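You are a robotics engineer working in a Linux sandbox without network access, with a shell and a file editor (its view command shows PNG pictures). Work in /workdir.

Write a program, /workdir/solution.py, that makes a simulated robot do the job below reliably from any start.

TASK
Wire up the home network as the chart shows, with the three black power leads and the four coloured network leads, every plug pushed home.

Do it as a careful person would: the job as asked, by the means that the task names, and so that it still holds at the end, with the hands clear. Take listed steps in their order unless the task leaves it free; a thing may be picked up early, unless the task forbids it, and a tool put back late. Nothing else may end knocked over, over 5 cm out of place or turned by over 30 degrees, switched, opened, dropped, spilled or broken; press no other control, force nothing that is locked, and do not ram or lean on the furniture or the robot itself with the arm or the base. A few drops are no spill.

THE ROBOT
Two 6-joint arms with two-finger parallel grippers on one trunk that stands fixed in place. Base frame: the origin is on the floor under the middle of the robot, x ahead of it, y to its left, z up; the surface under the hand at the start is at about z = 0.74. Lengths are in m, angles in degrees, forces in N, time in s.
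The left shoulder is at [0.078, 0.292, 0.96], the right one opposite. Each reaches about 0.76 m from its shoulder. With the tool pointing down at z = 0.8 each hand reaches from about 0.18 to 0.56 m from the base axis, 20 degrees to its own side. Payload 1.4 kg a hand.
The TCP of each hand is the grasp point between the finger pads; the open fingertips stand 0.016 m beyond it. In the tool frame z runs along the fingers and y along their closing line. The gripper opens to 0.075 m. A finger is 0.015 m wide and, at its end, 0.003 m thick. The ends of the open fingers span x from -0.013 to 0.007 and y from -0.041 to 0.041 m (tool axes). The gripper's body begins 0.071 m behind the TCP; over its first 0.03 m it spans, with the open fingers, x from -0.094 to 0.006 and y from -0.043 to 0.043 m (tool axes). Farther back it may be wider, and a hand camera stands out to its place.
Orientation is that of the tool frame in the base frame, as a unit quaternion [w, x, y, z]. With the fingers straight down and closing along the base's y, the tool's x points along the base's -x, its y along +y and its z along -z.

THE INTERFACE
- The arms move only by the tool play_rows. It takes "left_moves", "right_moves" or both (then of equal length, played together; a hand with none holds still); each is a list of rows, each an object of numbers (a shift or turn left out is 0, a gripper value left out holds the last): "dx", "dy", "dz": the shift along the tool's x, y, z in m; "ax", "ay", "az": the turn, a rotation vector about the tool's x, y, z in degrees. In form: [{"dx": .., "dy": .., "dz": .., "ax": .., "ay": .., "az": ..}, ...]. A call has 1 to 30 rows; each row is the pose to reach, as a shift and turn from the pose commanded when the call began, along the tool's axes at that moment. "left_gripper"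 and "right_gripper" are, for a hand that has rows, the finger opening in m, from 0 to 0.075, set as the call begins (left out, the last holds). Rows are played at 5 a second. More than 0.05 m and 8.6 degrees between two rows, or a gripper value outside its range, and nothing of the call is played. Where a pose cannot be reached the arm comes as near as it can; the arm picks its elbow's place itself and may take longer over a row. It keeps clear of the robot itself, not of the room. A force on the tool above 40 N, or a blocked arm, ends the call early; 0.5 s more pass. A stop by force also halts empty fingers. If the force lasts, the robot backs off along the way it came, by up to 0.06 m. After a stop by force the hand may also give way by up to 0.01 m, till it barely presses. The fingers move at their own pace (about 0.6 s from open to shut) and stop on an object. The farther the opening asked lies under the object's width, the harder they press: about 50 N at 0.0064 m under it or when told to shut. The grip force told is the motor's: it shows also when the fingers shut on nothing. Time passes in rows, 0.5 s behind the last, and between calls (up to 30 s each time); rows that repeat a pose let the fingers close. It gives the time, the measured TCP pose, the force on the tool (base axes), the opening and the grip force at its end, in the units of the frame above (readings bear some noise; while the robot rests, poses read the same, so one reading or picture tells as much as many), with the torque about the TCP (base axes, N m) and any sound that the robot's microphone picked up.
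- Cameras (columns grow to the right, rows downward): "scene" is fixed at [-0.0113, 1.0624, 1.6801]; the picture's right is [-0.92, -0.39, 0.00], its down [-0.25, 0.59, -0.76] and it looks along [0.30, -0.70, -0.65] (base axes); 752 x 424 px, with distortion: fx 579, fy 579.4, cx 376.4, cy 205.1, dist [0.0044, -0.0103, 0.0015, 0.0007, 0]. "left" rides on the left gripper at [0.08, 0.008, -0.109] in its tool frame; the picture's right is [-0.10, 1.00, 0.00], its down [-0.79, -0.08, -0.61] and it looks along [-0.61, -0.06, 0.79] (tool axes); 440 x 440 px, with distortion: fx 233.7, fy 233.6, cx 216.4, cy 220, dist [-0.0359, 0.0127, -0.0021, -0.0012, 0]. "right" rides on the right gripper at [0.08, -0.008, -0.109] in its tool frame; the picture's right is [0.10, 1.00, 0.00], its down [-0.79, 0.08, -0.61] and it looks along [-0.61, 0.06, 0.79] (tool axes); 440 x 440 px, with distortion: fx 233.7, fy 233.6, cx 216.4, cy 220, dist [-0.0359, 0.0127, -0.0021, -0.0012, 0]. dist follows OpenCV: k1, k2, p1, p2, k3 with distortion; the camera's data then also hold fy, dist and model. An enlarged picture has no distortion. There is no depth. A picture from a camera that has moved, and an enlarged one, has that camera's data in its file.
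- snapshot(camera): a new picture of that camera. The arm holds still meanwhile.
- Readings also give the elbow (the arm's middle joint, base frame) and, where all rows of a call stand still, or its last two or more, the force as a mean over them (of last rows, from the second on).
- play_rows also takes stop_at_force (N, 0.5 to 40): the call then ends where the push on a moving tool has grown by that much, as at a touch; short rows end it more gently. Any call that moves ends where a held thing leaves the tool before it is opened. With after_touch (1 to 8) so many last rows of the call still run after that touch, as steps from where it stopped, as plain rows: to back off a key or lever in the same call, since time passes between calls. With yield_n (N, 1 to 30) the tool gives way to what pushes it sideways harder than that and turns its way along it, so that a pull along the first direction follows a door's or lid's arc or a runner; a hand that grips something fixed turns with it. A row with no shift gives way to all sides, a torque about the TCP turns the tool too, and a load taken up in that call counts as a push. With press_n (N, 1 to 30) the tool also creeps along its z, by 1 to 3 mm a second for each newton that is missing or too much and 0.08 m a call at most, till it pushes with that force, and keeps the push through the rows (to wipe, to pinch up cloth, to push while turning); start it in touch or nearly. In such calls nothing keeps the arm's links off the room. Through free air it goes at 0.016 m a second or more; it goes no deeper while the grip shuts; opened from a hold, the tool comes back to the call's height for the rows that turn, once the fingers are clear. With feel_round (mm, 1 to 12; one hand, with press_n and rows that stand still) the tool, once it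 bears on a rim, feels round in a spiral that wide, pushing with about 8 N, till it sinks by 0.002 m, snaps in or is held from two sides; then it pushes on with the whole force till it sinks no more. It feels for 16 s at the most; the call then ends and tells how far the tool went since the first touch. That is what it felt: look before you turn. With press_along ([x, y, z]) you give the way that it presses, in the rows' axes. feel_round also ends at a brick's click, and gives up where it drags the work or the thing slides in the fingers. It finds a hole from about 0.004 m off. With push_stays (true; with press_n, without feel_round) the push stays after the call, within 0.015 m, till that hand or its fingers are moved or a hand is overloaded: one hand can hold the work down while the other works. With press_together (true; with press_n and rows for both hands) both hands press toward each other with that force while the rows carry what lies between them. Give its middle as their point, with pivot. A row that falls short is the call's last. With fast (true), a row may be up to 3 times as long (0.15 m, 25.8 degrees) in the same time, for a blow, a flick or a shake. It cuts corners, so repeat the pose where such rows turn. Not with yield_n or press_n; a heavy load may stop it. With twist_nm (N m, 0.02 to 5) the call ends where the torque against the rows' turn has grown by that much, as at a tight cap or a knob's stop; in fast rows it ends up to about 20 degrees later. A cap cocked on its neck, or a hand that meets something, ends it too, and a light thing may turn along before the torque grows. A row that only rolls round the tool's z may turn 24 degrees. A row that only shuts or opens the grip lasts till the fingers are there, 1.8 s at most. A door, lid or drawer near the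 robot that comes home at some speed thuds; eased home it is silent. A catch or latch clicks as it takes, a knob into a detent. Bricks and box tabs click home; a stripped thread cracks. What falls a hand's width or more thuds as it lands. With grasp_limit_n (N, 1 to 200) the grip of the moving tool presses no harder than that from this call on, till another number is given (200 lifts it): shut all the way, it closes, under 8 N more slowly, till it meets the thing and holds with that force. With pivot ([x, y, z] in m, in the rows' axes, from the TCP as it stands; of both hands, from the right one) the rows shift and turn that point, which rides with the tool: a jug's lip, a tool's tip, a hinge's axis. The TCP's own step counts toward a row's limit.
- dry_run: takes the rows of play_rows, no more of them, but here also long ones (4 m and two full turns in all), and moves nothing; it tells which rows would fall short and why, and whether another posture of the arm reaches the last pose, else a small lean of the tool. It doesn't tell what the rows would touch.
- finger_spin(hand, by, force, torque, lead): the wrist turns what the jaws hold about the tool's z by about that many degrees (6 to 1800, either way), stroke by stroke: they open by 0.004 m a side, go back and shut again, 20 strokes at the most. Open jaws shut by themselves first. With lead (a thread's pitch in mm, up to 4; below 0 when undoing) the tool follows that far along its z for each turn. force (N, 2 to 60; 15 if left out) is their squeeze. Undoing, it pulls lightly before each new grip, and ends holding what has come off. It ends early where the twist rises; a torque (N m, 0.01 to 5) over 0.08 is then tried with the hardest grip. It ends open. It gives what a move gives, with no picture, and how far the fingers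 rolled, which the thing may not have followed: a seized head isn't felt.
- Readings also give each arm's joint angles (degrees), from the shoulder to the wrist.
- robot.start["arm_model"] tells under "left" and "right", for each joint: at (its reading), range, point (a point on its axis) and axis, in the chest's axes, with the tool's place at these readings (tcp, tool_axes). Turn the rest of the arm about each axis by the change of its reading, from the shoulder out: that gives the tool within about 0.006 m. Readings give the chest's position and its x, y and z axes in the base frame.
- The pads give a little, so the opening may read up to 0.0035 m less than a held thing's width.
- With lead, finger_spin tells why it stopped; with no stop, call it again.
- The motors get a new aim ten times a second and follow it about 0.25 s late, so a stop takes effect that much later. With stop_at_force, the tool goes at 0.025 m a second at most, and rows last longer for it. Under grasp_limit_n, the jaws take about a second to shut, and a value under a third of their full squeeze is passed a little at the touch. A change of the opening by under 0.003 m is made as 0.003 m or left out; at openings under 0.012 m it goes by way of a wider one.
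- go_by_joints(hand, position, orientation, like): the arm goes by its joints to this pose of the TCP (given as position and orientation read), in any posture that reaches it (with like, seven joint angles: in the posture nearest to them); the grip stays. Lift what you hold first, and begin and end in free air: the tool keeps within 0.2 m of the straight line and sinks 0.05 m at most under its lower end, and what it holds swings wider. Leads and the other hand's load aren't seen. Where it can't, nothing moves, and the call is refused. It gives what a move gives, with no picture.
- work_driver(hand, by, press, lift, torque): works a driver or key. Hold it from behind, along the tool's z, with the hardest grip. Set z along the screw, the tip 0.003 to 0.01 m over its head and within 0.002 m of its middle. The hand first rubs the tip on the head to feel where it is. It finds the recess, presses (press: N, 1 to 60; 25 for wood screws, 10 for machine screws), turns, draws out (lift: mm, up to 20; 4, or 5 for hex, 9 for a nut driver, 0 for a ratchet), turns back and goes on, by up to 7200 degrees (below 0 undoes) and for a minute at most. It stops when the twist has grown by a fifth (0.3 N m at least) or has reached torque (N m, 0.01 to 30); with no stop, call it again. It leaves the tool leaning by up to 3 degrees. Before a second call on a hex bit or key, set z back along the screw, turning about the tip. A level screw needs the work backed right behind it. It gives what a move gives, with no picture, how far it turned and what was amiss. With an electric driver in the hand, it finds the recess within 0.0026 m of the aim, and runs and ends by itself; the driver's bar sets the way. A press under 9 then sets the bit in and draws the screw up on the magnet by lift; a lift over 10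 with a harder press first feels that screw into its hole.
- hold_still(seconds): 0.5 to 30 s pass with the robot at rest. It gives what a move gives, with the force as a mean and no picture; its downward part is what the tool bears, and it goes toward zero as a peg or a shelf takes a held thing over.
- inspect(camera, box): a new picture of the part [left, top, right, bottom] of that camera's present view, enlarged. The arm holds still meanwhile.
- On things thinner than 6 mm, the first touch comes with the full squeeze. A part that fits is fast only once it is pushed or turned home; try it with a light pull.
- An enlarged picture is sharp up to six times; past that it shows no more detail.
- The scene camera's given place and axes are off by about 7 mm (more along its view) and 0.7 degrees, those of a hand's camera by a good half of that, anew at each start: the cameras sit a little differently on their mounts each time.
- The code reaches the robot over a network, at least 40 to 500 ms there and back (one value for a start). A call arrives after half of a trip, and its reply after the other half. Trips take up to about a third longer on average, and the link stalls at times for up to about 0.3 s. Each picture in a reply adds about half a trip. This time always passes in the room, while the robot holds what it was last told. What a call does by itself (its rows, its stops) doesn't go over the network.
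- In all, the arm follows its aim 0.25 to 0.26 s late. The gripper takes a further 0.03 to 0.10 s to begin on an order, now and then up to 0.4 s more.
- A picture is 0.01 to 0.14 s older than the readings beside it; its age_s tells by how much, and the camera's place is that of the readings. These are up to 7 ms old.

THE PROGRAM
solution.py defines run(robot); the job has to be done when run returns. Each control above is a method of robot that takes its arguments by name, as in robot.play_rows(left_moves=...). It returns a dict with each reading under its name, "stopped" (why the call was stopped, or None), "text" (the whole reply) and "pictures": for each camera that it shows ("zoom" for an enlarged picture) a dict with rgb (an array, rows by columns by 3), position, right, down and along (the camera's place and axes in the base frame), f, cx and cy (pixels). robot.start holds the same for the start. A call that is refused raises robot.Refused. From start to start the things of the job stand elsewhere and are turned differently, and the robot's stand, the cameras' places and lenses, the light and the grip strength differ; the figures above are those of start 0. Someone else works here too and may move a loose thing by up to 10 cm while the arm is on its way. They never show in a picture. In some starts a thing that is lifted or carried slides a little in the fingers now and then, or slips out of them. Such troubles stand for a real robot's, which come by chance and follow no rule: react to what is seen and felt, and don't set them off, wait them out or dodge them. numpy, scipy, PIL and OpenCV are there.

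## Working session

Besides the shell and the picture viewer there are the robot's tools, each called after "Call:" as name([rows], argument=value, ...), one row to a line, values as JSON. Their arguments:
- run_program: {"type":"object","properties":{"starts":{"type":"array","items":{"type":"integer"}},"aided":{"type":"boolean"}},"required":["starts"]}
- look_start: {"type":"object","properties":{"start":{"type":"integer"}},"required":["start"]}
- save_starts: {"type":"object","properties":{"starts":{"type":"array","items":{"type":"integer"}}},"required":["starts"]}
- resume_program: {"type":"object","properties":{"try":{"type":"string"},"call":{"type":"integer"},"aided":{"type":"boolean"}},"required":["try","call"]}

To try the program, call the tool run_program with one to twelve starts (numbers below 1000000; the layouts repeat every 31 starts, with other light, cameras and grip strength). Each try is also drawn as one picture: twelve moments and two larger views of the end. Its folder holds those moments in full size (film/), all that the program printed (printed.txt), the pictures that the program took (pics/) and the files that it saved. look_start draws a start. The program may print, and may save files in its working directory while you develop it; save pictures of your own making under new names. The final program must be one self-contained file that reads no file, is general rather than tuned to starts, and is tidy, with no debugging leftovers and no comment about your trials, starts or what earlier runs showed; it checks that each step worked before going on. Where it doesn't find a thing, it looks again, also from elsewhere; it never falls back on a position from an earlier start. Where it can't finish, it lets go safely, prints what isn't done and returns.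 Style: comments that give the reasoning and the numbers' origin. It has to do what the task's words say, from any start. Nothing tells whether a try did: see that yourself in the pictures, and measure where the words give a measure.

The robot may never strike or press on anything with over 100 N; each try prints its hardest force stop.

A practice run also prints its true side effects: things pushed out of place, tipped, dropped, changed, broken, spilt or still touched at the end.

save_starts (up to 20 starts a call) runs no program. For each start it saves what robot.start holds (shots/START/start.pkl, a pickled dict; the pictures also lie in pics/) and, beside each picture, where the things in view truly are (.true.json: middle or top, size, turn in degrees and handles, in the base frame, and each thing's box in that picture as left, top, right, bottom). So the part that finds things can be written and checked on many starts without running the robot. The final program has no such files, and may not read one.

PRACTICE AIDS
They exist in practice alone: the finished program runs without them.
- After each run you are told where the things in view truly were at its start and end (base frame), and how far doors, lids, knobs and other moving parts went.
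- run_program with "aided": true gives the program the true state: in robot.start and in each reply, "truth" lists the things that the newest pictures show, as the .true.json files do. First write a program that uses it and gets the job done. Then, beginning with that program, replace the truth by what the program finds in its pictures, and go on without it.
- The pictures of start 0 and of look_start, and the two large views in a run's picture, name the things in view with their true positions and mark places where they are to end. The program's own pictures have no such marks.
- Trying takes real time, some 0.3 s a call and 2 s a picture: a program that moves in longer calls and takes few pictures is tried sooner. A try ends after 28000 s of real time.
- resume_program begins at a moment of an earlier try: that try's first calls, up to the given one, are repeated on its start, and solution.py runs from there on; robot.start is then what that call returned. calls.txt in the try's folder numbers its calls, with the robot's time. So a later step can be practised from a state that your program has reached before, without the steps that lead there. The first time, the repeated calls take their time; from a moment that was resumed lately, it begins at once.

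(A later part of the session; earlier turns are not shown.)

```bash
cd /workdir; sed -n 300,560p src/2.py
```

```text
    def see_rack(self, pictures, filled=(), guess=None, rough=1.0):
        """Takes in pictures of the rack that show it about where it is believed to be; tells whether they did."""
        edges = rack_edges(filled) + device_ends(self.camera()[:3, 3])
        return self.belief.observe(self.rack_in_camera, self.facing(), pictures, edges, (3, 2.5, 2, 1.5), guess, 0.5, rough)

    def find_rack(self, rough=1.0):
        """Looks for the rack in all the places where the filter allows it to be."""
        picture = self.snapshot(4 * MM)
        T, H = self.rack_in_camera(), self.belief.slope(self.rack_in_camera, self.facing())
        spread = 1.5 * H @ self.belief.P @ H.T + variances(0.005, 0.002)
        for seed in range(3):
            found = locate_rack(picture, T, spread, self.facing(), seed)
            fits = [fit_rack(picture, rack_edges(), start, wide) for start, wide in ((found, False), (found, True), (T, False))]
            if self.see_rack([picture], guess=max(fits, key=lambda fit: fit[1])[0], rough=rough):
                return True
        return False


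# ---------------------------------------------------------------------------------------------------------------------------------
# Tracing the leads in views of the table from several places

COLOURS = tuple(HUES)
CHROMA = {"red": 0.9, "yellow": 1.0, "green": 0.52, "blue": 0.7}  # how far a lead's log colour lies from grey
CABLE_LENGTH, CABLE_STEP = 0.312, 0.006
STRAIN = 2.0  # the cost of a bend between two steps of a cable, by the radian squared; a step of the right colour earns up to 1

# Spots along and across a plug's outline (mm from the body's middle), and whether they are of its colour.
TEMPLATE = np.array([(x, y, 1) for x in (8.5, 4, 0, -4, -8.5) for y in (-4.2, 0, 4.2)]
                    + [(x, 0, 1) for x in (-14, -18, -22, -26, -30)]
                    + [(x, y, -1) for x in (8, 0, -8) for y in (-10.5, 10.5)]
                    + [(x, y, -1) for x in (-21, -28) for y in (-6.5, 6.5)]
                    + [(x, y, -1) for x in (19, 23) for y in (-5.5, 5.5)] + [(28, 0, -1), (32, 0, -1)])


class View:
    """A picture, freed of distortion, with its camera's pose in the rack's frame. For each lead's colour it holds a map of two
    values: how much a pixel speaks for that colour, and how much it has to say at all."""

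    def __init__(self, picture, camera):
        self.camera, self.shape = camera, picture.free.shape
        self.picture = lighten(picture, camera)  #DEV
        K = np.array([[picture.focal[0], 0, picture.centre[0]], [0, picture.focal[1], picture.centre[1]], [0, 0, 1]])
        self.matrix = (K @ inverse(camera)[:3]).astype(np.float32)
        grid = np.dstack([*np.indices(self.shape)[::-1], np.ones(self.shape)]) @ np.linalg.inv(K).T
        source = picture.project(grid)
        log, free = sample(picture.log, source), picture.sees(source)
        free[[0, -1]] = free[:, [0, -1]] = False
        rays = grid @ camera[:3, :3].T
        x, y, _ = np.moveaxis(camera[:3, 3] - rays * (camera[2, 3] / np.minimum(rays[..., 2:], -0.05)), -1, 0)  # on the table
        table = free & (x > TABLE_EDGE) & (x < 0) & (np.abs(y) < 0.45)
        board = self.covered(box_corners(BOARD_X - MM, 0.1, -BOARD_Y, BOARD_Y, -MM, BOARD_Z + MM))
        router, switch = (self.covered(box_corners(-MM, 0.1, (right - 11) * MM, (left + 11) * MM, BOARD_Z - MM, TOP_Z + MM))
                          for left, right, _ in (DEVICES["router"], DEVICES["switch"]))
        # The grey table tells the camera's colour cast.
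        light = log.mean(2)
        chroma = log - light[..., None]
        chroma = chroma - (np.median(chroma[table], 0) if table.any() else 0)
        strength, shares = norm(chroma), {}
        for colour, full in CHROMA.items():
            along = chroma @ unit(HUES[colour] - HUES[colour].mean())
            behind = 0.42 * {"yellow": board, "blue": switch}.get(colour, 0)  # the wood is yellowish, the switch bluish
            shares[colour] = ramp((along - behind) / full, 0.15, 0.52) * ramp(along / (strength + 1e-6), 0.8, 0.92)
        coloured = np.max(list(shares.values()), 0)
        # Black is what is grey, dark, and narrower than 24 mm; the shadows of the rack and the arm are wider.
        size = 2 * int(0.012 * picture.focal[0] / max(camera[2, 3], 0.15)) + 1
        ambient = cv2.morphologyEx(light, cv2.MORPH_CLOSE, cv2.getStructuringElement(cv2.MORPH_ELLIPSE, (size, size)))
        shares["black"] = ramp(ambient - light, 0.15, 0.5) * ramp(strength, 0.3, 0.15)
        shade = ramp(np.percentile(light[table], 70) - light, 0.35, 0.7) if table.any() else 0
        # A pixel says little far to the side, behind a lead of another colour, and (about black) before anything dark.
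        trust = free * ramp(np.abs(y - camera[1, 3]), 0.3, 0.15)
        self.maps, self.ground_y = {}, y.astype(np.float16)
        for colour, share in shares.items():
            weight = trust * (1 - 0.85 * np.clip(np.maximum(coloured, shares["black"] * 0.7) - share, 0, 1))
            if colour == "black":
                weight = weight * (x > TABLE_EDGE + 3 * MM) * ~(router | switch | board) * (1 - 0.65 * shade * (1 - share))
            self.maps[colour] = (255 * np.dstack([share * weight, weight])).astype(np.uint8)

    def pixels(self, points):
        seen = np.asarray(points, np.float32) @ self.matrix[:, :3].T + self.matrix[:, 3]
        return seen[..., :2] / np.maximum(seen[..., 2:], 0.01)

    def covered(self, corners):
        mask = np.zeros(self.shape, np.uint8)
        cv2.fillConvexPoly(mask, cv2.convexHull(np.clip(self.pixels(corners), -5000, 5000).round().astype(np.int32)), 1)
        return mask > 0

    def forget(self, low, high):
        """Blanks a stretch of the table."""
        self.gone = getattr(self, "gone", []) + [(low, high)]  #DEV
        for values in self.maps.values():
            values[(self.ground_y > low) & (self.ground_y < high)] = 0


def vote(samples):
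    """From -1 (bare in the views that see a point) to 1 (of that colour in all of them).
    One view alone says nothing about depth, so the strongest yes counts only in part."""
    yes, weight = np.moveaxis(np.sum(samples, 0, dtype=np.float32), -1, 0) / 255
    strongest = np.max([values[..., 0] for values in samples], 0) * np.float32(0.7 / 255)
    return (2 * yes - weight - strongest) / (weight - strongest + 0.35)


def evidence(views, colour, points):
    return vote([sample(view.maps[colour], view.pixels(points)) for view in views])


def nearest_views(views, point, count):
    return sorted(views, key=lambda view: abs(view.camera[1, 3] - point[1]))[:count]


def heading(yaw, pitch):
    return np.stack([np.cos(yaw) * np.cos(pitch), np.sin(yaw) * np.cos(pitch), np.sin(pitch)], -1)


def same_body(a, b):
    """Whether two plugs' axes come closer than their bodies allow."""
    spine = np.outer([-24, -18, -12, -6, 0], [MM, 0, 0])
    return norm(apply(a, spine)[:, None] - apply(b, spine)).min() < 6.5 * MM


def plug_likeness(views, colour, states):
    """How well the template fits the views at states that hold the body's middle, yaw and pitch."""
    axis, samples = heading(states[:, 3], states[:, 4]), []
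    for view in views:
        across = unit(np.cross(axis, states[:, :3] - view.camera[:3, 3]))
        points = states[:, None, :3] + MM * (TEMPLATE[:, :1] * axis[:, None] + TEMPLATE[:, 1:2] * across[:, None])
        samples.append(sample(view.maps[colour], view.pixels(points)))
    value = vote(samples)
    return np.where(TEMPLATE[:, 2] > 0, value, -0.7 * value).mean(1)


def breed_plug(views, colour, middle, rng):
    """The best state near a point for either way round, as (likeness, state); the cable decides later which end is the nose.
    A plug likes to lie level on the table, with its axis 6 mm up."""
    states = np.c_[np.tile(middle, (720, 1)), np.linspace(-np.pi, np.pi, 720), np.zeros(720)]
    for spread in (1, 0.7, 0.5, 0.3, 0.15):
        varied = np.arange(len(states)) % 10 > 0
        states += spread * rng.normal(size=states.shape) * [3 * MM, 3 * MM, 3 * MM, 0.12, 0.15] * varied[:, None]
        states[:, 2] = np.maximum(states[:, 2], 6 * MM + 12 * MM * np.abs(states[:, 4]))
        score = plug_likeness(views, colour, states) - 2 * (states[:, 2] - 6 * MM) - 0.05 * np.abs(states[:, 4])
        order = np.argsort(-score)
        same = np.cos(states[order, 3] - states[order[0], 3]) > 0
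        best = [order[same][:10], order[~same][:10]]
        leaders = [(score[side[0]], states[side[0]]) for side in best if len(side)]
        states = np.repeat(states[np.concatenate(best)], 20, 0)
    return leaders


def find_plugs(views, colour, count):
    """Likely loose plugs of that colour, the best first, as (likeness, pose). They are bred from the thickest blobs over the table."""
    heights = MM * np.array([6, 11, 17, 24, 32, 41, 51])
    grid = np.stack(np.meshgrid(np.arange(-0.3, 0, 0.003), np.arange(-0.55, 0.55, 0.003), heights, indexing="ij"), -1)
    volume = cv2.GaussianBlur(evidence(views, colour, grid), (0, 0), 1.1) - 2 * heights.astype(np.float32)
    top, level = volume.max(2), volume.argmax(2)
    peaks = np.argwhere((top == cv2.dilate(top, np.ones((5, 5)))) & (top > 0))
    rng, found, plugs = np.random.default_rng(0), [], []
    for i, j in sorted(peaks, key=lambda at: -top[tuple(at)])[:3 * count]:
        middle = grid[i, j, level[i, j]]
        found += breed_plug(nearest_views(views, middle, 5), colour, middle, rng)
    for score, state in sorted(found, key=lambda leader: -leader[0]):
        plug = plug_pose(state[:3], state[3], state[4])
        if score > 0.25 and not any(same_body(plug, other) and plug[:3, 0] @ other[:3, 0] > 0 for _, other in plugs):
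            plugs.append((score, plug))
    return plugs[:count]


def rest_cost(points):
    """A cable likes to lie on the table, with its axis 2 mm up, and can't be inside the rack."""
    x, y, z = np.moveaxis(points, -1, 0)
    return 2 * np.abs(z - 2 * MM) + (z / 0.13) ** 2 + 2 * ((x > 0.004) & (z < TOP_Z) & (np.abs(y) < BOARD_Y))


def distinct(points, angles, order, size, count):
    """The first count in that order of which no two have their point and their heading in the same cell of that size."""
    cells = np.round(np.c_[points[order], 0.015 * angles[order]] / size).astype(int) @ 409 ** np.arange(5)
    return order[np.sort(np.unique(cells, return_index=True)[1])[:count]]


def follow(views, colour, plug):
    """Beam search along the cable from a plug, to well past its middle: the best few courses of each length, as (score, points)."""
    width = 200
    yaw, pitch, _ = plug_angles(plug)
    bends = np.radians(list(product((0, -4, 4, -9, 9, -16, 16, -26, 26), (0, -7, 7, -16, 16))))
    strain = (bends ** 2).sum(1) * STRAIN
    courses = apply(plug, BOOT_END + [[CABLE_STEP, 0, 0], [0, 0, 0]])[None]
    angles, score, found = np.array([[yaw + np.pi, -pitch]]), np.zeros(1), [(0.0, courses[0])]
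    for count in range(1, 37):
        parent = np.repeat(np.arange(len(courses)), len(bends))
        angles = (angles[:, None] + bends).reshape(-1, 2)
        at = courses[parent, -1] + CABLE_STEP * heading(*angles.T)
        grounded = (at[:, 2] < 2 * MM) & (at[:, 0] > TABLE_EDGE)
        at[grounded, 2], angles[grounded, 1] = 2 * MM, 0
        score = score[parent] + evidence(nearest_views(views, at[0], 6), colour, at) - np.tile(strain, len(score)) - rest_cost(at)
        order = np.argsort(-score)[:10 * width]
        if count % 2 == 0:
            found += [(score[i], np.vstack([courses[parent[i]], at[i]])) for i in distinct(at, angles, order, 0.012, 4)]
        keep = distinct(at, angles, order, 0.004, width)
        courses, angles, score = np.concatenate([courses[parent[keep]], at[keep, None]], 1), angles[keep], score[keep]
    return found


def course_ends(found):
    """The scores, last points, last directions and lengths of the courses that follow gives."""
    return (np.array([score for score, _ in found]), np.array([course[-1] for _, course in found]),
            unit(np.array([course[-1] - course[-2] for _, course in found])),
            np.array([len(course) - 2 for _, course in found]) * CABLE_STEP)


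def join(views, colour, first, second):
    """The best whole cable from the courses that leave two plugs, with a smooth bridge of the length that is left between them.
    Gives its mean score and 105 points, 3 mm apart; the cable's known length tells one black lead from another where they cross."""
    (s0, p0, d0, l0), (s1, p1, d1, l1) = course_ends(first), course_ends(second)
    left = CABLE_LENGTH - l0[:, None] - l1
    i, j = np.nonzero((left > 0.02) & (norm(p0[:, None] - p1) < left + 0.012))
    if len(i) == 0:
        return -1.0, None
    best = np.argsort(-(s0[i] + s1[j] + 0.4 * left[i, j] / CABLE_STEP))[:1500]
    i, j = i[best], j[best]
    # The bridge is a Hermite curve whose bulge is sized to give it the length that is left.
    left, t = left[i, j], np.linspace(0, 1, 17)[:, None]
    chord = p0[i, None] + (3 * t ** 2 - 2 * t ** 3) * (p1[j] - p0[i])[:, None]
    bulge = t * (1 - t) ** 2 * d0[i, None] + t ** 2 * (1 - t) * d1[j, None]
    size = left.copy()
    for _ in range(5):
        bridge = chord + size[:, None, None] * bulge
        size = np.clip(size + 1.5 * (left - norm(np.diff(bridge, axis=1)).sum(1)), 0.9 * left, 2.2 * left)
    bridge[..., 2] = np.where(bridge[..., 0] > TABLE_EDGE, np.maximum(bridge[..., 2], 2 * MM), bridge[..., 2])
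    links = np.diff(bridge, axis=1)
    steps, middles = norm(links) / CABLE_STEP, bridge[:, 1:] - links / 2
    bends = norm(np.diff(np.concatenate([d0[i, None], unit(links), -d1[j, None]], 1), axis=1))
    score = (s0[i] + s1[j] + ((evidence(views, colour, middles) - rest_cost(middles)) * steps).sum(1)
             - STRAIN * (bends ** 2).sum(1) / steps.mean(1) - ((steps.sum(1) * CABLE_STEP - left) / 0.008) ** 2)
    k = score.argmax()
    course = np.vstack([first[i[k]][1][1:-1], bridge[k], second[j[k]][1][-2:0:-1]])
    along = np.r_[0, np.cumsum(norm(np.diff(course, axis=0)))]
    even = np.column_stack([np.interp(np.linspace(0, along[-1], 105), along, axis) for axis in course.T])
    return score[k] * CABLE_STEP / CABLE_LENGTH, even


def find_leads(views, colour, count, plugs, seated):
    """The likeliest count leads between the plugs (likeness, pose), as (score, index, index, course). The first few plugs are
    seated, each of another lead. Also the margin over the best choice that gives one of these another partner."""
    likeness, poses = [score for score, _ in plugs], [plug for _, plug in plugs]
    courses, leads, choices = [follow(views, colour, plug) for plug in poses], [], []
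    for a, b in combinations(range(len(poses)), 2):
        if b >= seated and not same_body(poses[a], poses[b]):
            score, course = join(nearest_views(views, (poses[a][:3, 3] + poses[b][:3, 3]) / 2, 7), colour, courses[a], courses[b])
            if course is not None:
                leads.append((score + (likeness[a] + likeness[b]) / 2, a, b, course))
    for choice in combinations(sorted(leads, key=lambda lead: -lead[0])[:30], count):
        ends = [end for lead in choice for end in lead[1:3]]
        if (len(set(ends)) == len(ends) and set(ends) >= set(range(seated))
                and not any(same_body(poses[a], poses[b]) for a, b in combinations(ends, 2))):
            choices.append((sum(lead[0] for lead in choice), sorted(choice, key=lambda lead: lead[1])))
    if not choices:
        return [], 0
    top, best = max(choices, key=lambda choice: choice[0])
    rivals = [score for score, choice in choices
              if not all(same_body(poses[ours[2]], poses[theirs[2]]) for ours, theirs in zip(best[:seated], choice))]
    return best, top - max(rivals, default=0)
```

```bash
cd /workdir; sed -n 1,330p src/3.py
```

```text
# ---------------------------------------------------------------------------------------------------------------------------------
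# Leads as obstacles, and grasps. A spot of an obstacle is a row: point, radius, direction, and how bad it is to meet it.

def plug_spots(plug):
    """15 spots, 3 mm apart, from the boot to the nose."""
    x, radius = MM * np.arange(-33, 10, 3), MM * np.array([3, 4, 4, 5, 7, 7, 7, 7, 7, 7, 7, 6, 5, 5, 4])
    return np.c_[apply(plug, np.outer(x, [1, 0, 0])), radius, np.tile(plug[:3, 0], (len(x), 1)), np.ones(len(x))]


def cable_spots(course, anchored):
    """Close to a plug that is home a cable has no slack: pressing on it there pulls the plug out."""
    along = np.linspace(0, CABLE_LENGTH, len(course))
    harm = 1 + anchored[0] * (0.06 / (along + 0.015)) ** 2 + anchored[1] * (0.06 / (along[::-1] + 0.015)) ** 2
    return np.c_[course, np.full(len(course), 2.3 * MM), unit(np.gradient(course, axis=0)), harm]


def rack_spots(filled):
    """Points and radii of what must not be touched: the board, the devices, the chart behind them, and the plugs that are home."""
    section = [(6, 8), (6, 17), (6, 26), (0, 35), (0, 45), (0, 55), (0, 63), (1, 70), (15, 70), (35, 70), (60, 70)]
    section += [(115, z) for z in range(80, 300, 20)]
    spots = [(x * MM, y, z * MM, 2 * MM) for x, z in section for y in np.arange(-BOARD_Y, BOARD_Y, 0.008)]
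    return np.vstack([spots] + [plug_spots(port_pose(name))[:12, :4] for name in filled])


def near(spots, point, radius):
    return spots[norm(spots[:, :2] - point[:2]) < radius]


class Lead:
    """Two plugs' poses, the ports that they are in (None if loose), and the cable's course from the first to the second."""

    def __init__(self, colour, plugs, ports, course):
        self.colour, self.plugs, self.ports, self.course = colour, list(plugs), list(ports), course

    def spots(self, end=0):
        """135 spots from the nose of the plug at that end to the other's: the cable begins at 15 and has its middle at 67."""
        cable = cable_spots(self.course, [port is not None for port in self.ports])
        return np.vstack([plug_spots(self.plugs[0])[::-1], cable, plug_spots(self.plugs[1])])[::-1 if end else 1]

    def side(self, end):
        """1 if the cable bends to the right from the plug at that end, else -1. The plugs' places don't tell: they may lie crossed."""
        links = np.diff(self.course, axis=0)
        yaw = np.unwrap(np.arctan2(links[:, 1], links[:, 0]))
        return 1 if (yaw[-1] > yaw[0]) == (end == 0) else -1

    def middle(self):
        return (self.plugs[0][:3, 3] + self.plugs[1][:3, 3]) / 2

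    def span(self):
        y = self.spots()[:, 1]
        return y.min(), y.max()


def arc(left, right):
    """The course that a cable is expected to take between two ports: a parabola of its length that sags by 0.3 of its depth."""
    t = np.linspace(0, 1, 105)[:, None]
    a, b = (apply(port_pose(name), BOOT_END) for name in (left, right))
    depth = 0.45 * np.sqrt(CABLE_LENGTH ** 2 - norm(a - b) ** 2)
    return a + (3 * t ** 2 - 2 * t ** 3) * (b - a) - 4 * t * (1 - t) * depth * np.array([1, 0, 0.3])


def depth_in(course, points):
    """How far the deepest of some points lies inside the loop that a cable between two ports forms with the rack; negative outside."""
    loop = np.vstack([(0.02, course[0, 1]), course[:, :2], (0.02, course[-1, 1])]).astype(np.float32)
    return max(cv2.pointPolygonTest(loop, (float(x), float(y)), True) for x, y, _ in np.atleast_2d(points))


def free_yaw(x, beside):
    """The yaw that the springy cable gives a plug that lies at x and so far beside its seated partner (a linear fit, good to 0.15)."""
    return np.sign(beside) * max(0, -0.44 - 9 * x + 3.7 * abs(beside))


def in_mouth(plug):
    """Whether a plug that isn't home still hangs in a port: its nose is 13 mm long at the most."""
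    return plug[0, 3] > -0.014 and abs(plug[2, 3] - PORT_Z) < 0.006


def lying(plug):
    """A plug as it was seen from above, with its covariance. One that is low and level lies on the table, higher if on an edge."""
    yaw, pitch, roll = plug_angles(plug)
    if plug[2, 3] < 9 * MM and abs(pitch) < 0.15:
        plug = plug_pose(np.r_[apply(plug, PLUG_MIDDLE)[:2], (6.5 + 3 * abs(np.sin(2 * roll))) * MM], yaw, 0, roll)
    return plug, doubt(5, 4, 6, 3, 3, 1.2 + 0.1 * abs(plug[2, 3] / MM - 6) + 3 * abs(pitch))


def graspable(plug, colour):
    """The frame in which to grasp a plug. The pads square a plug that is rolled by a few degrees, but jam on its corners beyond that.
    A power plug goes in at any roll, so it may be held by its corners; its shadow makes it seem to lie farther back than it does."""
    yaw, pitch, roll = plug_angles(plug)
    if colour == "black":
        return plug_pose(apply(plug, PLUG_MIDDLE + [2 * MM, 0, 0]), yaw, pitch)
    return plug_pose(apply(plug, PLUG_MIDDLE), yaw, pitch, np.sign(roll) * np.clip(abs(roll) - 0.1, 0, 0.7))


def squared(held):
    """A plug's pose in the tool's frame, rolled till its sides face the pads."""
    across = unit(np.cross(np.cross(held[:3, 0], [0, 1, 0]), held[:3, 0]))
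    return pose(np.c_[held[:3, 0], across, np.cross(held[:3, 0], across)], held[:3, 3])


def intrusion(tool, gap, spots):
    """How far, sideways, each spot lies inside the hand, the room between the fingers included."""
    (x, y, z), radius = apply(inverse(tool), spots[:, :3]).T, spots[:, 3]
    front, back, out = (np.interp(-z, -HAND_Z, values) for values in (HAND_FRONT, HAND_BACK, HAND_OUT))
    within = np.minimum(np.minimum(x - front, back - x), HAND_Z[0] - z) + np.minimum(radius, 3 * MM)
    return ramp(within, -MM, MM) * np.maximum(gap / 2 + PAD + out + radius - np.abs(y), 0)


def above_table(tool):
    """The tool, raised if need be till the fingertips just clear the table."""
    tips = apply(tool, [(x, y, FINGER_Z[0]) for x in (FINGER_FRONT[0], FINGER_BACK[0]) for y in (-0.01, 0.01)])
    return shifted(tool, z=max(0, 0.3 * MM - tips[:, 2].min()) * (tips[:, 0].max() > TABLE_EDGE - 0.012))


def hold(lean, back):
    """The tool in the frame of a plug that it holds so far back from the body's front, with the fingertips 5 mm under its axis."""
    tips = FINGER_Z[0] * np.cos(np.radians(lean)) + FINGER_BACK[0] * abs(np.sin(np.radians(lean)))
    return tool_pose([-back, 0, tips - 5 * MM], 0, lean)


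# At a lean of 35 degrees the fingers' slanted front edge stands upright, 6 mm short of the device when the plug is home,
# and the camera still clears the table.
HOLD = hold(35, 0.022)


def pinch(lean, reverse):
    """The tool in the frame of a bit of cable that it takes between the very fingertips, which end 5 mm under it."""
    return pose(turn([0, 0, np.pi * reverse])) @ shifted(hold(lean, 0), -FINGER_Z[0] * np.sin(np.radians(lean)))


class Grasp:
    """The hand comes down, that far open, at a slide's distance along the plug or cable, and slides to the tool's pose.
    All prices and costs are on one scale, on which a cable straight across both fingers costs about 2."""

    def __init__(self, frame, holding, gap, slide=0.0, price=0.0):
        self.holding, self.gap, self.slide, self.price = holding, gap, slide, price
        self.tool = above_table(frame @ holding)
        self.entry = shifted(self.tool, *(slide * unit(frame[:2, 0])))

    def cost(self, hard, soft):
        """Hard spots must not be met. A cable under the fingers as they come down is trapped; one met while sliding is pushed away
        unless it lies lengthwise; the wide parts higher up only brush a cable aside."""
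        if any(intrusion(tool, self.gap, hard).any() for tool in (self.entry, self.tool)):
            return np.inf
        down, there = intrusion(self.entry, self.gap, soft), intrusion(self.tool, self.gap, soft)
        lengthwise = 0.08 + (1 - (soft[:, 4:7] @ self.tool[:3, 1]) ** 2) ** 3
        weight = soft[:, 7] * (0.15 + 0.85 * ramp(apply(inverse(self.tool), soft[:, :3])[:, 2], -0.05, -0.015))
        return self.price + ((down + np.maximum(there - down, 0) * lengthwise) * weight).sum() / 0.05


def plug_grasps(plug):
    """The grasps with which a plug can be pushed home; best is the plain one, 7 mm wider than the plug to each side.
    A loose plug may also be taken askew, for the sake of reach: the pads turn it as they shut."""
    grasps = [Grasp(plug, holding, gap * MM, slide * MM, price + (28 - gap) * 0.02 + abs(slide) * 0.008)
              for holding, price in ((HOLD, 0), (hold(27, 0.024), 0.25)) for gap in (28, 22) for slide in (0, -12, 12, -22, 22)]
    for skew in () if in_mouth(plug) else (-0.22, 0.22, -0.42, 0.42):
        askew = nudge(plug, np.r_[0, 0, skew, 0, 0, 0], apply(plug, PLUG_MIDDLE))
        grasps.append(Grasp(askew, HOLD, 0.032, price=0.1 + 1.4 * abs(skew)))
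    return grasps


# ---------------------------------------------------------------------------------------------------------------------------------
# Looking

STATIONS = np.linspace(-0.44, 0.44, 12)  # where the views of the table are taken; each spot shows in four or five of them


class Scene:
    """What is known of the rack and the leads, and the moves that find it out."""

    def __init__(self, robot):
        self.belief = Belief()
        self.arms = [Arm(robot, side, self.belief) for side in SIDES]
        self.out = None  # the arm that is over the table
        self.views, self.sweeps, self.leads = {}, 0, []
        self.ghosts = []  # plugs that were traced, but weren't there at a closer look

    def filled(self):
        return [port for lead in self.leads for port in lead.ports if port]

    def in_base(self, position, lean=0.0):
        return inverse(self.belief.rack()) @ tool_pose(position, 0, lean)

    def park(self, arm):
        """Takes a hand up and to its own side, clear of the table and of the other arm's work."""
        target = self.in_base([0.27, 0.43 * arm.sign, 0.98])
        try:
            arm.travel(target)
        except Trouble:
            self.note("SWING")  #DEV
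            arm.swing(target)

    def use(self, arm):
        """Only one arm at a time works over the table."""
        if self.out not in (None, arm):
            self.park(self.out)
        self.out = arm
        return arm

    def calibrate(self, arm):
        """Learns where the rack stands and how this arm and its camera err: from afar, from its own fingers over the bare table,
        then along the rack in postures that differ enough to tell the joints' offsets apart. Tells whether that worked."""
        for x, y, z, lean in ((0.33, 0.18, 0.91, 48), (0.33, 0.1, 0.93, 45), (0.33, 0.26, 0.97, 25)):
            self.use(arm).go(self.in_base([x, y * arm.sign, z], lean), grip=0.075)
            if arm.find_rack(rough=25):
                break
        else:
            return False
        arm.go(tool_pose([-0.17, 0.33 * arm.sign, 0.11]))
        fingers = views = 0
        for gap in (0.075, 0.045, 0.02):
            arm.grip(gap)
            fingers += arm.see_fingers()
        stops = ((-0.13, 0.11, 0, 40), (-0.09, 0.08, -20, 35), (-0.10, 0.10, 20, 20), (-0.07, 0.07, 0, 35), (-0.10, 0.07, 0, 35))
        for y, (x, z, yaw, lean) in zip(np.linspace(0.25 * arm.sign, -self.belief.x[1], 5), stops):
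            arm.go(tool_pose([x, y, z + 0.03 * (views == 0)], yaw * arm.sign, lean))
            views += arm.find_rack()
        self.note("calibrated", fingers, views, np.round(self.belief.x[:4], 3))  #DEV
        return fingers >= 2 and views >= 4

    def begin(self):
        for _ in range(3):
            try:
                for arm in self.arms:
                    self.park(arm)
                self.out = None
                if all(self.calibrate(arm) for arm in self.arms):
                    return
            except Trouble as trouble:
                print("Beginning anew:", trouble)
            self.belief.reset()
        raise Trouble("the rack wasn't found")

    def forget(self, low, high):
        """Things between these two places along the rack may have moved."""
        self.views = {k: view for k, view in self.views.items() if not low - 0.03 < STATIONS[k] < high + 0.03}
        for view in self.views.values():
            view.forget(low, high)

    def forget_all(self):
        """Anything may have moved; the next survey looks from other places, too."""
        self.views, self.sweeps = {}, self.sweeps + 1

    def place_camera(self, targets):
        """Takes a hand to the first of these poses that one reaches on its own side of the table, and sights the rack from there."""
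        for target in targets:
            for arm in sorted(self.arms, key=lambda arm: arm is not self.out):
                if arm.sign * (target[1, 3] + self.belief.x[1]) > -0.07 and arm.reaches(target):
                    self.use(arm).travel(target, grip=0.075)
                    arm.see_rack([arm.snapshot()], self.filled())
                    return arm
        return None

    def survey(self):
        """Takes the missing views of the table, from two places in turn, so that cables in all directions are seen in stereo."""
        missing = [k for k in range(len(STATIONS)) if k not in self.views]
        while missing:
            k = min(missing, key=lambda k: abs(STATIONS[k] - self.out.tool()[1, 3]) + 0.3 * (missing[0] < k < missing[-1]))
            missing.remove(k)
            places = [(-0.22, 0.21, 5), (-0.22, 0.2, 10)] * ((k + self.sweeps) % 2) + [(-0.12, 0.17, 22)]
            arm = self.place_camera([tool_pose([x, STATIONS[k], z], 0, lean) for x, z, lean in places])
            if arm:
                self.views[k] = View(arm.wide, arm.camera())

    def misses(self, plug):
        return sum(same_body(plug, ghost) for ghost in self.ghosts)

    def retrace(self, lead):
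        """Traces a lead's cable anew between its plugs as they are."""
        views = list(self.views.values())
        course = join(views, lead.colour, *(follow(views, lead.colour, plug) for plug in lead.plugs))[1]
        if course is not None:
            lead.course = course

    def find(self):
        """Traces all leads anew in the views; the plugs that are home are known. Tells whether all were found beyond doubt:
        a lead in plain view scores about 1.5."""
        views, leads, sure = list(self.views.values()), [], True
        seated = [port_pose(name) for name in self.filled()]
        for colour in COLOURS:
            known = [lead for lead in self.leads if lead.colour == colour]
            finished, unfinished = ([lead for lead in known if all(lead.ports) == done] for done in (True, False))
            for lead in finished:
                self.retrace(lead)
                leads.append(lead)
            count = sum(link[0] == colour for link in LINKS) - len(finished)
            if count:
                ports = [port for lead in unfinished for port in lead.ports if port]
                plugs = [(1.0, port_pose(port)) for port in ports]
                plugs += [(0.8, plug) for lead in unfinished for plug, port in zip(lead.plugs, lead.ports)
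                          if not port and in_mouth(plug)]
                plugs += [(score - 0.3 * max(self.misses(plug) - 1, 0), plug)
                          for score, plug in find_plugs(views, colour, 12 if colour == "black" else 6)
                          if not any(same_body(plug, other) for other in seated)]
                found, margin = find_leads(views, colour, count, plugs, len(ports))
                if not found or ports and margin < 0.3 or min(f[0] for f in found) < 1.0: self.note("find", colour, [round(f[0], 2) for f in found], round(margin, 2))  #DEV
                ports += [None] * len(plugs)
                traced = [Lead(colour, (plugs[a][1], plugs[b][1]), (ports[a], ports[b]), course) for _, a, b, course in found]
                leads += traced or unfinished
                sure &= margin > 0.1 and min(lead[0] for lead in found) > 0.6
        self.leads = leads
        self.show("survey")  #DEV
        return sure

    def covers(self, upper, lower):
        """Whether one lead lies on another: where they cross, it is higher or its colour shows better."""
        a, b, views = upper.spots()[:, :3], lower.spots()[:, :3], list(self.views.values())
        i, j = np.nonzero(norm(a[:, None, :2] - b[:, :2]) < 2.5 * MM)
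        if len(i) == 0:
            return False
        return (evidence(views, upper.colour, a[i]) - evidence(views, lower.colour, b[j]) + (a[i, 2] - b[j, 2]) / 0.02).mean() > 0

    def sight(self, arm, colour, plug, spread, reach, rolls):
        """A lying plug's pose and covariance from an enlarged picture; also that picture and the share of the outline found in it.
        A black plug in a shadow shows little of its outline, so less is asked where a second survey has found it again."""
        picture = arm.zoom(apply(plug, PLUG_MIDDLE), 0.04)
        self.show("lying", picture, inverse(arm.camera()) @ plug, colour, spread, reach, arm.camera())  #DEV
        fitted, spread, share = fit_lying_plug(picture, arm.rack_in_camera() @ plug, colour, spread, reach, rolls)
        self.show("plug", arm, picture, colour, fitted, share)  #DEV
        if share < (0.15 if self.misses(plug) else 0.35):
            self.ghosts.append(plug)
            raise Trouble(f"a {colour} plug isn't where it was seen")
        return arm.camera() @ fitted, spread, picture, share

    def look_down(self, lead, end):
        """Learns how a loose plug is turned, from steeply above. Tells whether it can go in as it lies: a network plug is keyed
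        and must show its latch."""
        traced, spread = lying(unrolled(lead.plugs[end]))
        x, y, _ = apply(traced, PLUG_MIDDLE)
        places = ((0.02, 10), (0, 10), (0.02, 20), (-0.02, 15), (0.04, 30), (0.01, 0))
```

```bash
cd /workdir; sed -n 330,640p src/3.py
```

```text
        places = ((0.02, 10), (0, 10), (0.02, 20), (-0.02, 15), (0.04, 30), (0.01, 0))
        arm = self.place_camera([tool_pose([x + ahead, y, 0.1], 0, lean) for ahead, lean in places])
        if arm is None:
            return True
        keyed = lead.colour != "black"
        latitude = spread + doubt(0, 7, 0, 1, 1, 0), 9 * MM, [0, -23, 23, 45] + [-45, 90] * keyed
        plug, _, picture, share = self.sight(arm, lead.colour, traced, *latitude)
        if share < 0.8:
            # Where a cable passes over a plug's nose, the tracing may have taken that end for the boot.
            fitted, _, other = fit_lying_plug(picture, arm.rack_in_camera() @ endwise(traced), lead.colour, *latitude)
            if other > max(share + 0.12, 0.7):
                plug, share = arm.camera() @ fitted, other
                self.note("ENDWISE", plug)  #DEV
                lead.plugs[end] = plug
                self.retrace(lead)
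        level = arm.rack_in_camera() @ unrolled(plug)
        roll = find_latch(picture, level, lead.colour) if keyed else None
        if roll is not None:
            fitted, _, share = fit_plug(picture, rolled(level, roll), lead.colour, spread, 2 * MM)
            lead.plugs[end] = arm.camera() @ fitted
            self.note("  latch", round(np.degrees(roll)), round(np.degrees(plug_angles(lead.plugs[end])[2])), round(share, 2))  #DEV
        elif share > 0.6:
            lead.plugs[end] = unrolled(plug)
        return not keyed or roll is not None and share > 0.6

    def check_ports(self, popped):
        """Looks whether the plugs are still home. One counts as loose if its port's outline shows better than its own, or if it
        plainly stands 3 mm out; if one was heard to pop out, the farthest out counts as loose in any case."""
        looks = []
        for name in sorted(self.filled(), key=lambda name: PORTS[name] * -self.out.sign):
            lead, port = next(lead for lead in self.leads if name in lead.ports), port_pose(name)
            arm = self.place_camera([tool_pose([-0.05, PORTS[name], 0.14], 0, lean) for lean in (25, 35)])
            if arm is None:
                continue
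            picture, T = arm.zoom(apply(port, PLUG_MIDDLE), 0.04), arm.rack_in_camera()
            fits = [fit_plug(picture, T @ rolled(port, roll), lead.colour, doubt(3, 1, 1, 4, 0.7, 0.5), 6 * MM)
                    for roll in ((0, np.pi / 4) if lead.colour == "black" else (0,))]
            fitted, _, share = max(fits, key=lambda fit: fit[2])
            empty = align([picture], port_edges(name), T, firmness(0.001, 1.8 * MM), apply(T, port[:3, 3]), [5, 3])[2]
            plug = shifted(port, -0.05) if empty > share + 0.2 else arm.camera() @ fitted
            self.show("plug", arm, picture, lead.colour, fitted, share)  #DEV
            self.note("port", name, np.round((inverse(T @ port) @ fitted)[:3, 3] / MM, 1), round(share, 2), "empty", round(empty, 2))  #DEV
            looks.append((plug[0, 3], share, lead, lead.ports.index(name), plug))
        for rank, (x, share, lead, end, plug) in enumerate(sorted(looks, key=lambda look: look[0])):
            if x < -0.03 or x < -3 * MM and share > 0.6 or popped and rank == 0:
                self.note("LOOSE", lead.ports[end])  #DEV
                lead.plugs[end], lead.ports[end] = plug, None
                self.forget_all()


# ---------------------------------------------------------------------------------------------------------------------------------
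# Choosing what to do next

class Move:
    """One thing to do with a lead: an arm takes a grasp, and then either carries the cable along a path (which lays a plug at
    place) or puts the plug at that end into a port. Without an arm it can't be done."""

    def __init__(self, lead, cost=np.inf, arm=None, grasp=None, path=None, place=None, end=None, port=None):
        self.lead, self.cost, self.arm, self.grasp = lead, cost, arm, grasp
        self.path, self.place, self.end, self.port = path, place, end, port


class Planner(Scene):
    """Weighs the moves that offer, and remembers what has been tried so that it doesn't go round in circles."""

    def __init__(self, robot):
        super().__init__(robot)
        self.upright = {"black"}  # colours that need no turning over
        self.failures = []  # where a grasp ended in trouble
        self.laid = []  # where plugs were laid since one last went home
        self.cleared = Counter()  # how often each link's lead was moved out of the way
        self.refusals = Counter()  # how often an arm has failed at a port
        self.setbacks = 0  # steps since the last progress

    def obstacles(self, lead, end, first, last):
        """All leads' spots but a stretch of one lead, counted from one of its ends."""
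        others = [other.spots() for other in self.leads if other is not lead]
        return np.vstack([np.delete(lead.spots(end), slice(max(first, 0), last), 0)] + others)

    def penalty(self, grasp):
        """What has failed before at the same place is tried again only if nothing else offers."""
        return 0.5 * sum(norm(grasp.tool[:2, 3] - place[:2]) < 0.012 for place in self.failures)

    def carriers(self, grasp, port, arms=None):
        """The arms that can both take a plug so and push it into the port, the nearer one first.
        The plug may come to sit otherwise in the fingers, so the port has to be reached with 0.02 to spare.
        An arm that has failed at a port comes second there, and isn't asked at all if the port is on the other arm's side."""
        port_y, plug_y = PORTS[port] + self.belief.x[1], grasp.tool[1, 3] + self.belief.x[1]
        arms = arms or sorted((arm for arm in self.arms if arm.sign * port_y > 0 or not self.refusals[arm.side, port]),
                              key=lambda arm: 0.2 * self.refusals[arm.side, port] - arm.sign * (port_y + plug_y))
        poses = grasp.tool, shifted(grasp.entry, z=0.09), shifted(port_pose(port), 0.02) @ grasp.holding
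        return (arm for arm in arms if arm.reaches(*poses))

    def best_grasp(self, lead, end, port, arms=None):
        """The least obstructed grasp of a plug by an arm that can also take it to the port."""
        plug = graspable(lead.plugs[end], lead.colour)
        hard, soft = near(rack_spots(self.filled()), plug[:3, 3], 0.2), near(self.obstacles(lead, end, 0, 37), plug[:3, 3], 0.12)
        for cost, grasp in sorted(((grasp.cost(hard, soft), grasp) for grasp in plug_grasps(plug)), key=lambda option: option[0]):
            arm = next(self.carriers(grasp, port, arms), None) if cost < np.inf else None
            if arm:
                return Move(lead, cost + self.penalty(grasp), arm, grasp, end=end, port=port)
        return Move(lead)

    def crowding(self, plug, hard, soft):
        """How hard it would be to grasp a plug laid there; it may come to lie some way off, so it wants room all round."""
        grasp, around = Grasp(plug, HOLD, 0.028), near(soft, plug[:3, 3], 0.1)
        room = norm(plug_spots(plug)[:, None, :2] - around[:, :2]).min(0) - around[:, 3]
        return grasp.cost(near(hard, plug[:3, 3], 0.15), around) + 0.06 * ramp(room, 0.024, 0.008).sum() + self.penalty(grasp)

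    def free_places(self, lead, end, port, beside=0):
        """Where a plug could be laid, to be taken to the port from there: the best first, as (cost, plug). Good places have room,
        face the rack, lie near, and haven't been tried. beside (1 or -1) asks for places close to that side of the other plug."""
        hard, soft = rack_spots(self.filled()), self.obstacles(lead, end, 0, -45 if any(lead.ports) else None)
        anchor, middle, places = apply(lead.plugs[1 - end], BOOT_END), apply(lead.plugs[end], PLUG_MIDDLE), []
        along = np.clip(middle[1], -0.35, 0.35) + np.arange(-0.16, 0.17, 0.02)
        for x, y in product(np.arange(-0.17, -0.04, 0.02), anchor[1] + beside * np.arange(0.03, 0.12, 0.02) if beside else along):
            for yaw in [0.8 * free_yaw(x + 0.012, y - anchor[1])] if any(lead.ports) else (-0.45, 0, 0.45):
                plug = plug_pose(np.array([x, y, 6 * MM]), yaw)
                if norm(apply(plug, BOOT_END) - anchor) < 0.25:
                    cost = self.crowding(plug, hard, soft) + 20 * max(0, 0.04 - abs(y - anchor[1])) + 0.2 * yaw ** 2
                    cost += 1.5 * abs(y - PORTS[port]) + 1.5 * norm(plug[:2, 3] - middle[:2])
                    cost += 0.4 * sum(norm(plug[:2, 3] - place[:2, 3]) < 0.03 for place in self.laid)
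                    places.append((cost, plug, yaw))
        # Once the fingers let go, the cable may turn the plug on by half as much again.
        usable = ((cost, plug) for cost, plug, yaw in sorted(places, key=lambda place: place[0])
                  if cost < np.inf and any(self.carriers(Grasp(plug @ pose(turn([0, 0, 0.5 * yaw])), HOLD, 0.028), port)))
        return list(islice(usable, 40))

    def pinches(self, lead, end, indices, ideal):
        """The ways to take the cable at these of its spots, the best first, as (cost, index, frame, grasp, arm).
        Good ones lie near the ideal spot, where the cable is level, and not past the table's edge, where its height is in doubt."""
        hard, spots, found = rack_spots(self.filled()), lead.spots(end), []
        for index in indices:
            along = unit(spots[index - 3, :3] - spots[index + 3, :3])
            frame = pose(turn([0, 0, np.arctan2(along[1], along[0])]), spots[index, :3] - [0, 0, 3 * MM])
            around = near(self.obstacles(lead, end, index - 18, index + 18), frame[:3, 3], 0.12)
            for lean, reverse in product((0, 14), (False, True)):
                price = 0.012 * abs(index - ideal) + 0.01 * lean + 2 * along[2] ** 2 + 0.5 * (frame[0, 3] < TABLE_EDGE)
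                grasp = Grasp(frame, pinch(lean, reverse), 0.018, price=price)
                found.append((grasp.cost(near(hard, frame[:3, 3], 0.2), around) + self.penalty(grasp), index, frame, grasp))
        for cost, index, frame, grasp in sorted(found, key=lambda option: option[0]):
            for arm in self.arms:
                if cost < np.inf and arm.reaches(shifted(grasp.tool, z=0.09), grasp.tool):
                    yield cost, index, frame, grasp, arm

    def best_shift(self, lead, end, places):
        """The best way to take a plug by its cable to one of these places (cost, plug)."""
        hard, soft = rack_spots(self.filled()), self.obstacles(lead, end, 0, -45)
        anchor, best = apply(lead.plugs[1 - end], BOOT_END), Move(lead)
        roofs = [other.course for other in self.leads if all(other.ports) and self.covers(other, lead)]
        for pinch_cost, index, frame, grasp, arm in self.pinches(lead, end, range(18, 66, 3), 18):
            for place_cost, plug in places:
                # Lifted, the stretch before the pinch straightens; the stretch behind it must still reach round to the other plug.
                spot = plug @ pose(position=[0.009 - 0.003 * index, 0, 0])
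                source, goal = frame[:3, 3], spot[:3, 3]
                if pinch_cost + place_cost >= best.cost or goal[0] < TABLE_EDGE + 0.03:
                    continue
                if any(lead.ports) and norm(goal - anchor) + 0.06 > CABLE_LENGTH - 0.003 * (index - 15):
                    continue
                # A finished lead that hangs over this one can't be crossed: it would be drawn taut round the fingers.
                if any(depth_in(roof, goal) * np.sign(depth_in(roof, source)) < -0.005 for roof in roofs):
                    continue
                down = Grasp(spot, grasp.holding, 0.014)
                cost = pinch_cost + place_cost + 0.3 * down.cost(near(hard, goal, 0.2), near(soft, goal, 0.12))
                # The plug is lifted no higher than it must be, which spares its partner from being rolled.
                on_way = near(soft, (source + goal) / 2, norm(source - goal) / 2 + 0.02)
                height = np.clip(on_way[:, 2].max(initial=source[2]) + 0.02, 0.025, 0.07)
                back = shifted(grasp.tool, *(-0.015 * frame[:2, 0]), 0.012)
                path = [back, shifted(back, z=max(0, height - source[2] - 0.012))]
                path += [shifted(down.tool, z=z) for z in (height, 0.02, 0)]
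                if cost < best.cost and arm.reaches(*path):
                    best = Move(lead, cost, arm, grasp, path, plug)
        return best

    def best_flip(self, lead):
        """The best way to turn a loose lead over. Hung from its middle, a lead takes its own flat U, 0.175 long with the plugs 0.054
        apart; turned round and drawn back onto the table, it lies the other way up."""
        hard, soft = rack_spots(self.filled()), self.obstacles(lead, 0, 0, None)
        middle, places, best = lead.middle(), [], Move(lead)
        along = np.clip(middle[1] + np.arange(-0.2, 0.21, 0.02), -0.38, 0.38)
        for x, y, yaw in product((-0.065, -0.08, -0.11), along, (-0.4, 0, 0.4)):
            place = pose(turn([0, 0, yaw]), [x, y, 6 * MM])
            crowding = sum(min(2, self.crowding(place @ pose(position=[0, side, 0]), hard, soft)) for side in (-0.027, 0.027))
            overhang = max(0, TABLE_EDGE + 0.187 - x)
            places.append((0.5 * crowding + 1.5 * abs(y - middle[1]) + 0.5 * abs(yaw) + 15 * overhang, place))
        for pinch_cost, _, frame, grasp, arm in self.pinches(lead, 0, range(58, 77, 3), 67):
            towards = unit((middle - frame[:3, 3]) * [1, 1, 0])
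            rise = [shifted(grasp.tool, z=0.02), shifted(grasp.tool, *(0.025 * towards[:2]), 0.1 - frame[2, 3])]
            for place_cost, place in sorted(places, key=lambda place: place[0])[:30]:
                if pinch_cost + place_cost >= best.cost:
                    break
                apex = place @ pose(turn([0, 0, -np.pi / 2 * np.sign(np.cross(towards, frame[:3, 0])[2])]), [-0.175, 0, 0])
                down = above_table(apex @ grasp.holding)
                lay = [shifted(down, *(ahead * place[:2, 0]), z) for ahead, z in ((0.07, 0.12), (0.02, 0.05), (0, 0.005))]
                first, last = rise[1][:2, 3] + 0.04 * towards[:2], down[:2, 3] + 0.14 * place[:2, 0]
                angle = plug_angles(inverse(frame) @ apex)[0]
                # At 0.21 the lead hangs free. So high up, the wrist reaches only with the tool leaning ahead.
                for whole, lean in product((angle, angle - 2 * np.pi * np.sign(angle)), (0.15, 0.35, 0.55)):
                    hang = [pose(turn([0, -lean, 0]) @ turn([0, 0, share * whole]) @ grasp.tool[:3, :3],
                                 np.r_[first + share * (last - first), 0.21]) for share in (0, 0.33, 0.67, 1)]
                    if arm.reaches(*rise, *hang, *lay):
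                        best = Move(lead, pinch_cost + place_cost, arm, grasp, rise + hang + lay)
                        break
        return best

    def best_drag(self, lead):
        """The best way to draw a whole loose lead up to 0.06 before the rack, where its middle can be reached."""
        hard, soft = rack_spots(self.filled()), self.obstacles(lead, 0, 0, None)
        ahead = -0.06 - max(plug[0, 3] for plug in lead.plugs)
        shifts = sorted((sum(min(2, self.crowding(shifted(plug, ahead, y), hard, soft)) for plug in lead.plugs) + 5 * abs(y), y)
                        for y in np.arange(-0.12, 0.13, 0.03) if np.hypot(ahead, y) > 0.05)
        for pinch_cost, _, _, grasp, arm in self.pinches(lead, 0, range(19, 117, 6), 67):
            for cost, y in shifts:
                path = [shifted(grasp.tool, z=0.008), shifted(grasp.tool, ahead, y, 0.008), shifted(grasp.tool, ahead, y, 0.003)]
                if arm.reaches(*path):
                    return Move(lead, pinch_cost + cost, arm, grasp, path)
        return Move(lead)

    def queue(self):
        """The links that haven't been begun, each with its lead; the black ones are shared out as they lie, from right to left."""
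        loose, queue = sorted((lead for lead in self.leads if not any(lead.ports)), key=lambda lead: lead.middle()[1]), []
        for link in LINKS:
            lead = next((lead for lead in loose if lead.colour == link[0]), None)
            if lead and not set(link) & set(self.filled()):
                loose.remove(lead)
                queue.append((link, lead))
        return queue

    @staticmethod
    def clearings(queue):
        """The shifts (link, lead, end, place) that take loose plugs from where the leads before them will hang, the outermost first.
        A lead that is lifted from under a finished one is threaded through it, and drags at its plugs."""
        shifts, room = [], -np.inf
        for k, (link, lead) in enumerate(queue):
            earlier = [other[1:] for other, _ in queue[:k]]
            sign = 1 if all(PORTS[link[1]] > PORTS[ports[0]] for ports in earlier) else -1
            inner, outer = sorted((0, 1), key=lambda end: sign * apply(lead.plugs[end], PLUG_MIDDLE)[1])
            spine = np.vstack([plug_spots(plug)[::7, :3] for plug in lead.plugs])
            # Places count outwards here. The fingers want 0.038 beside a plug, and a lead's plugs rest 0.054 apart.
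            roofs = [ports for ports in earlier if depth_in(arc(*ports), spine) > -0.018]
            least, room = max([room] + [0.038 + sign * PORTS[port] for ports in roofs for port in ports]), -np.inf
            for end, y, slack in ((inner, least, 0.012), (outer, least + 0.054, 0.018)):
                middle, yaw = apply(lead.plugs[end], PLUG_MIDDLE), plug_angles(lead.plugs[end])[0]
                if sign * middle[1] > y - slack:
                    break
                place = np.array([np.clip(middle[0], -0.13, -0.075), sign * y, 6 * MM])
                shifts.insert(0, (link, lead, end, plug_pose(place, np.clip(yaw + 0.2 * sign, -0.3, 0.3))))
                if end == outer and sign > 0:
                    room = y + 0.038
        return shifts

    def first_end(self, link, lead):
        """The plug to begin with and its port; each plug takes the port on its own side, so that the cable isn't twisted.
        The second plug stays and swings round if the first goes 0.045 to 0.074 from it, or somewhat farther; if the first comes
        closer, it is pushed up against the rack or looped. It should then have room, and not lie under a finished lead."""
        hard, options = rack_spots(self.filled()), []
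        for end in (0, 1):
            side, other = lead.side(end), apply(lead.plugs[1 - end], PLUG_MIDDLE)
            port = link[1] if side > 0 else link[2]
            away = side * (PORTS[port] - other[1])
            swing = (max(away - 0.074, 0) / 0.16) ** 2 + (max(0.045 - away, 0) / 0.03) ** 2
            beside = -side * np.clip(away, 0.06, 0.2)
            second = plug_pose(np.array([other[0], PORTS[port] + beside, 6 * MM]), free_yaw(other[0], beside))
            room = min(2, self.crowding(second, hard, self.obstacles(lead, end, 0, None)))
            room += sum(depth_in(done.course, second[:3, 3]) > 0 for done in self.leads if all(done.ports))
            options.append((min(swing, 4) + min(self.best_grasp(lead, end, port).cost, 2.5) + 0.5 * room, end, port))
        return min(options)[1:]

    def plan_plug(self, lead, end, port):
        """Grasps a plug for its port if it lies well, else lays it better first; with each such shift a worse grasp will do."""
        move, beside, patience = self.best_grasp(lead, end, port), 0, 0.4 * len(self.laid)
        if move.cost < 2 + patience and not in_mouth(lead.plugs[end]):
            upright = self.look_down(lead, end)
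            move = self.best_grasp(lead, end, port)
            if not upright:
                # The cable's twist rolls a plug upright only on one side of its partner; the two sides are tried in turn.
                move.cost += 2
                beside = any(lead.ports) * np.sign(PORTS[port] - lead.plugs[1 - end][1, 3]) * (-1) ** len(self.laid)
        self.note("PLAN", lead.colour, port, move.arm and move.arm.side, round(move.cost, 2), lead.plugs[end], "other", lead.plugs[1 - end])  #DEV
        if move.cost > 0.6 + patience and not in_mouth(lead.plugs[end]):
            shift = self.best_shift(lead, end, self.free_places(lead, end, port, beside))
            self.note("shift", round(shift.cost, 2), *([shift.arm.side, np.round(shift.grasp.tool[:3, 3] / MM), round(shift.grasp.price, 2), np.round(shift.path[-1][:3, 3] / MM)] if shift.arm else []))  #DEV
            if shift.cost < move.cost + 0.5:
                self.laid.append(shift.place)
                return shift
        if move.arm is None:
            raise Trouble(f"the {lead.colour} plug for {port} lies out of reach")
        return move

    def plan(self):
        """The next move. A lead that is half in comes first, unless it keeps failing. Then leads that lie upside down are turned,
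        while there is room; then the loose ones are moved from where arcs will hang; then the next link is begun."""
        loose = sorted((lead for lead in self.leads if not any(lead.ports)), key=lambda lead: lead.plugs[0][1, 3] * -self.out.sign)
        for lead in self.leads:
            if lead.ports.count(None) == 1 and not (loose and self.setbacks > 8):
                end = lead.ports.index(None)
                link = next(link for link in LINKS if lead.ports[1 - end] in link)
                return self.plan_plug(lead, end, next(port for port in link[1:] if port not in lead.ports))
        inverted = [lead for lead in loose if lead.colour not in self.upright and not any(self.look_down(lead, end) for end in (0, 1))]
        ready, covering = [lead for lead in loose if lead not in inverted], []
        self.upright.update(lead.colour for lead in ready)
        for lead in inverted:
            # A lead that lies on top would be thrown over, so it is plugged in first.
            on_top = [other for other in ready if self.covers(other, lead)]
            covering += on_top
            self.note("FLIP", lead.colour, [other.colour for other in on_top])  #DEV
            for way in () if on_top else (self.best_flip, self.best_drag):
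                move = way(lead)
                if move.arm:
                    self.note("FLIP", way.__name__, round(move.cost, 2), move.arm.side, np.round(move.grasp.tool[:3, 3] / MM), np.round(move.path[-1][:3, 3] / MM))  #DEV
                    return move
```

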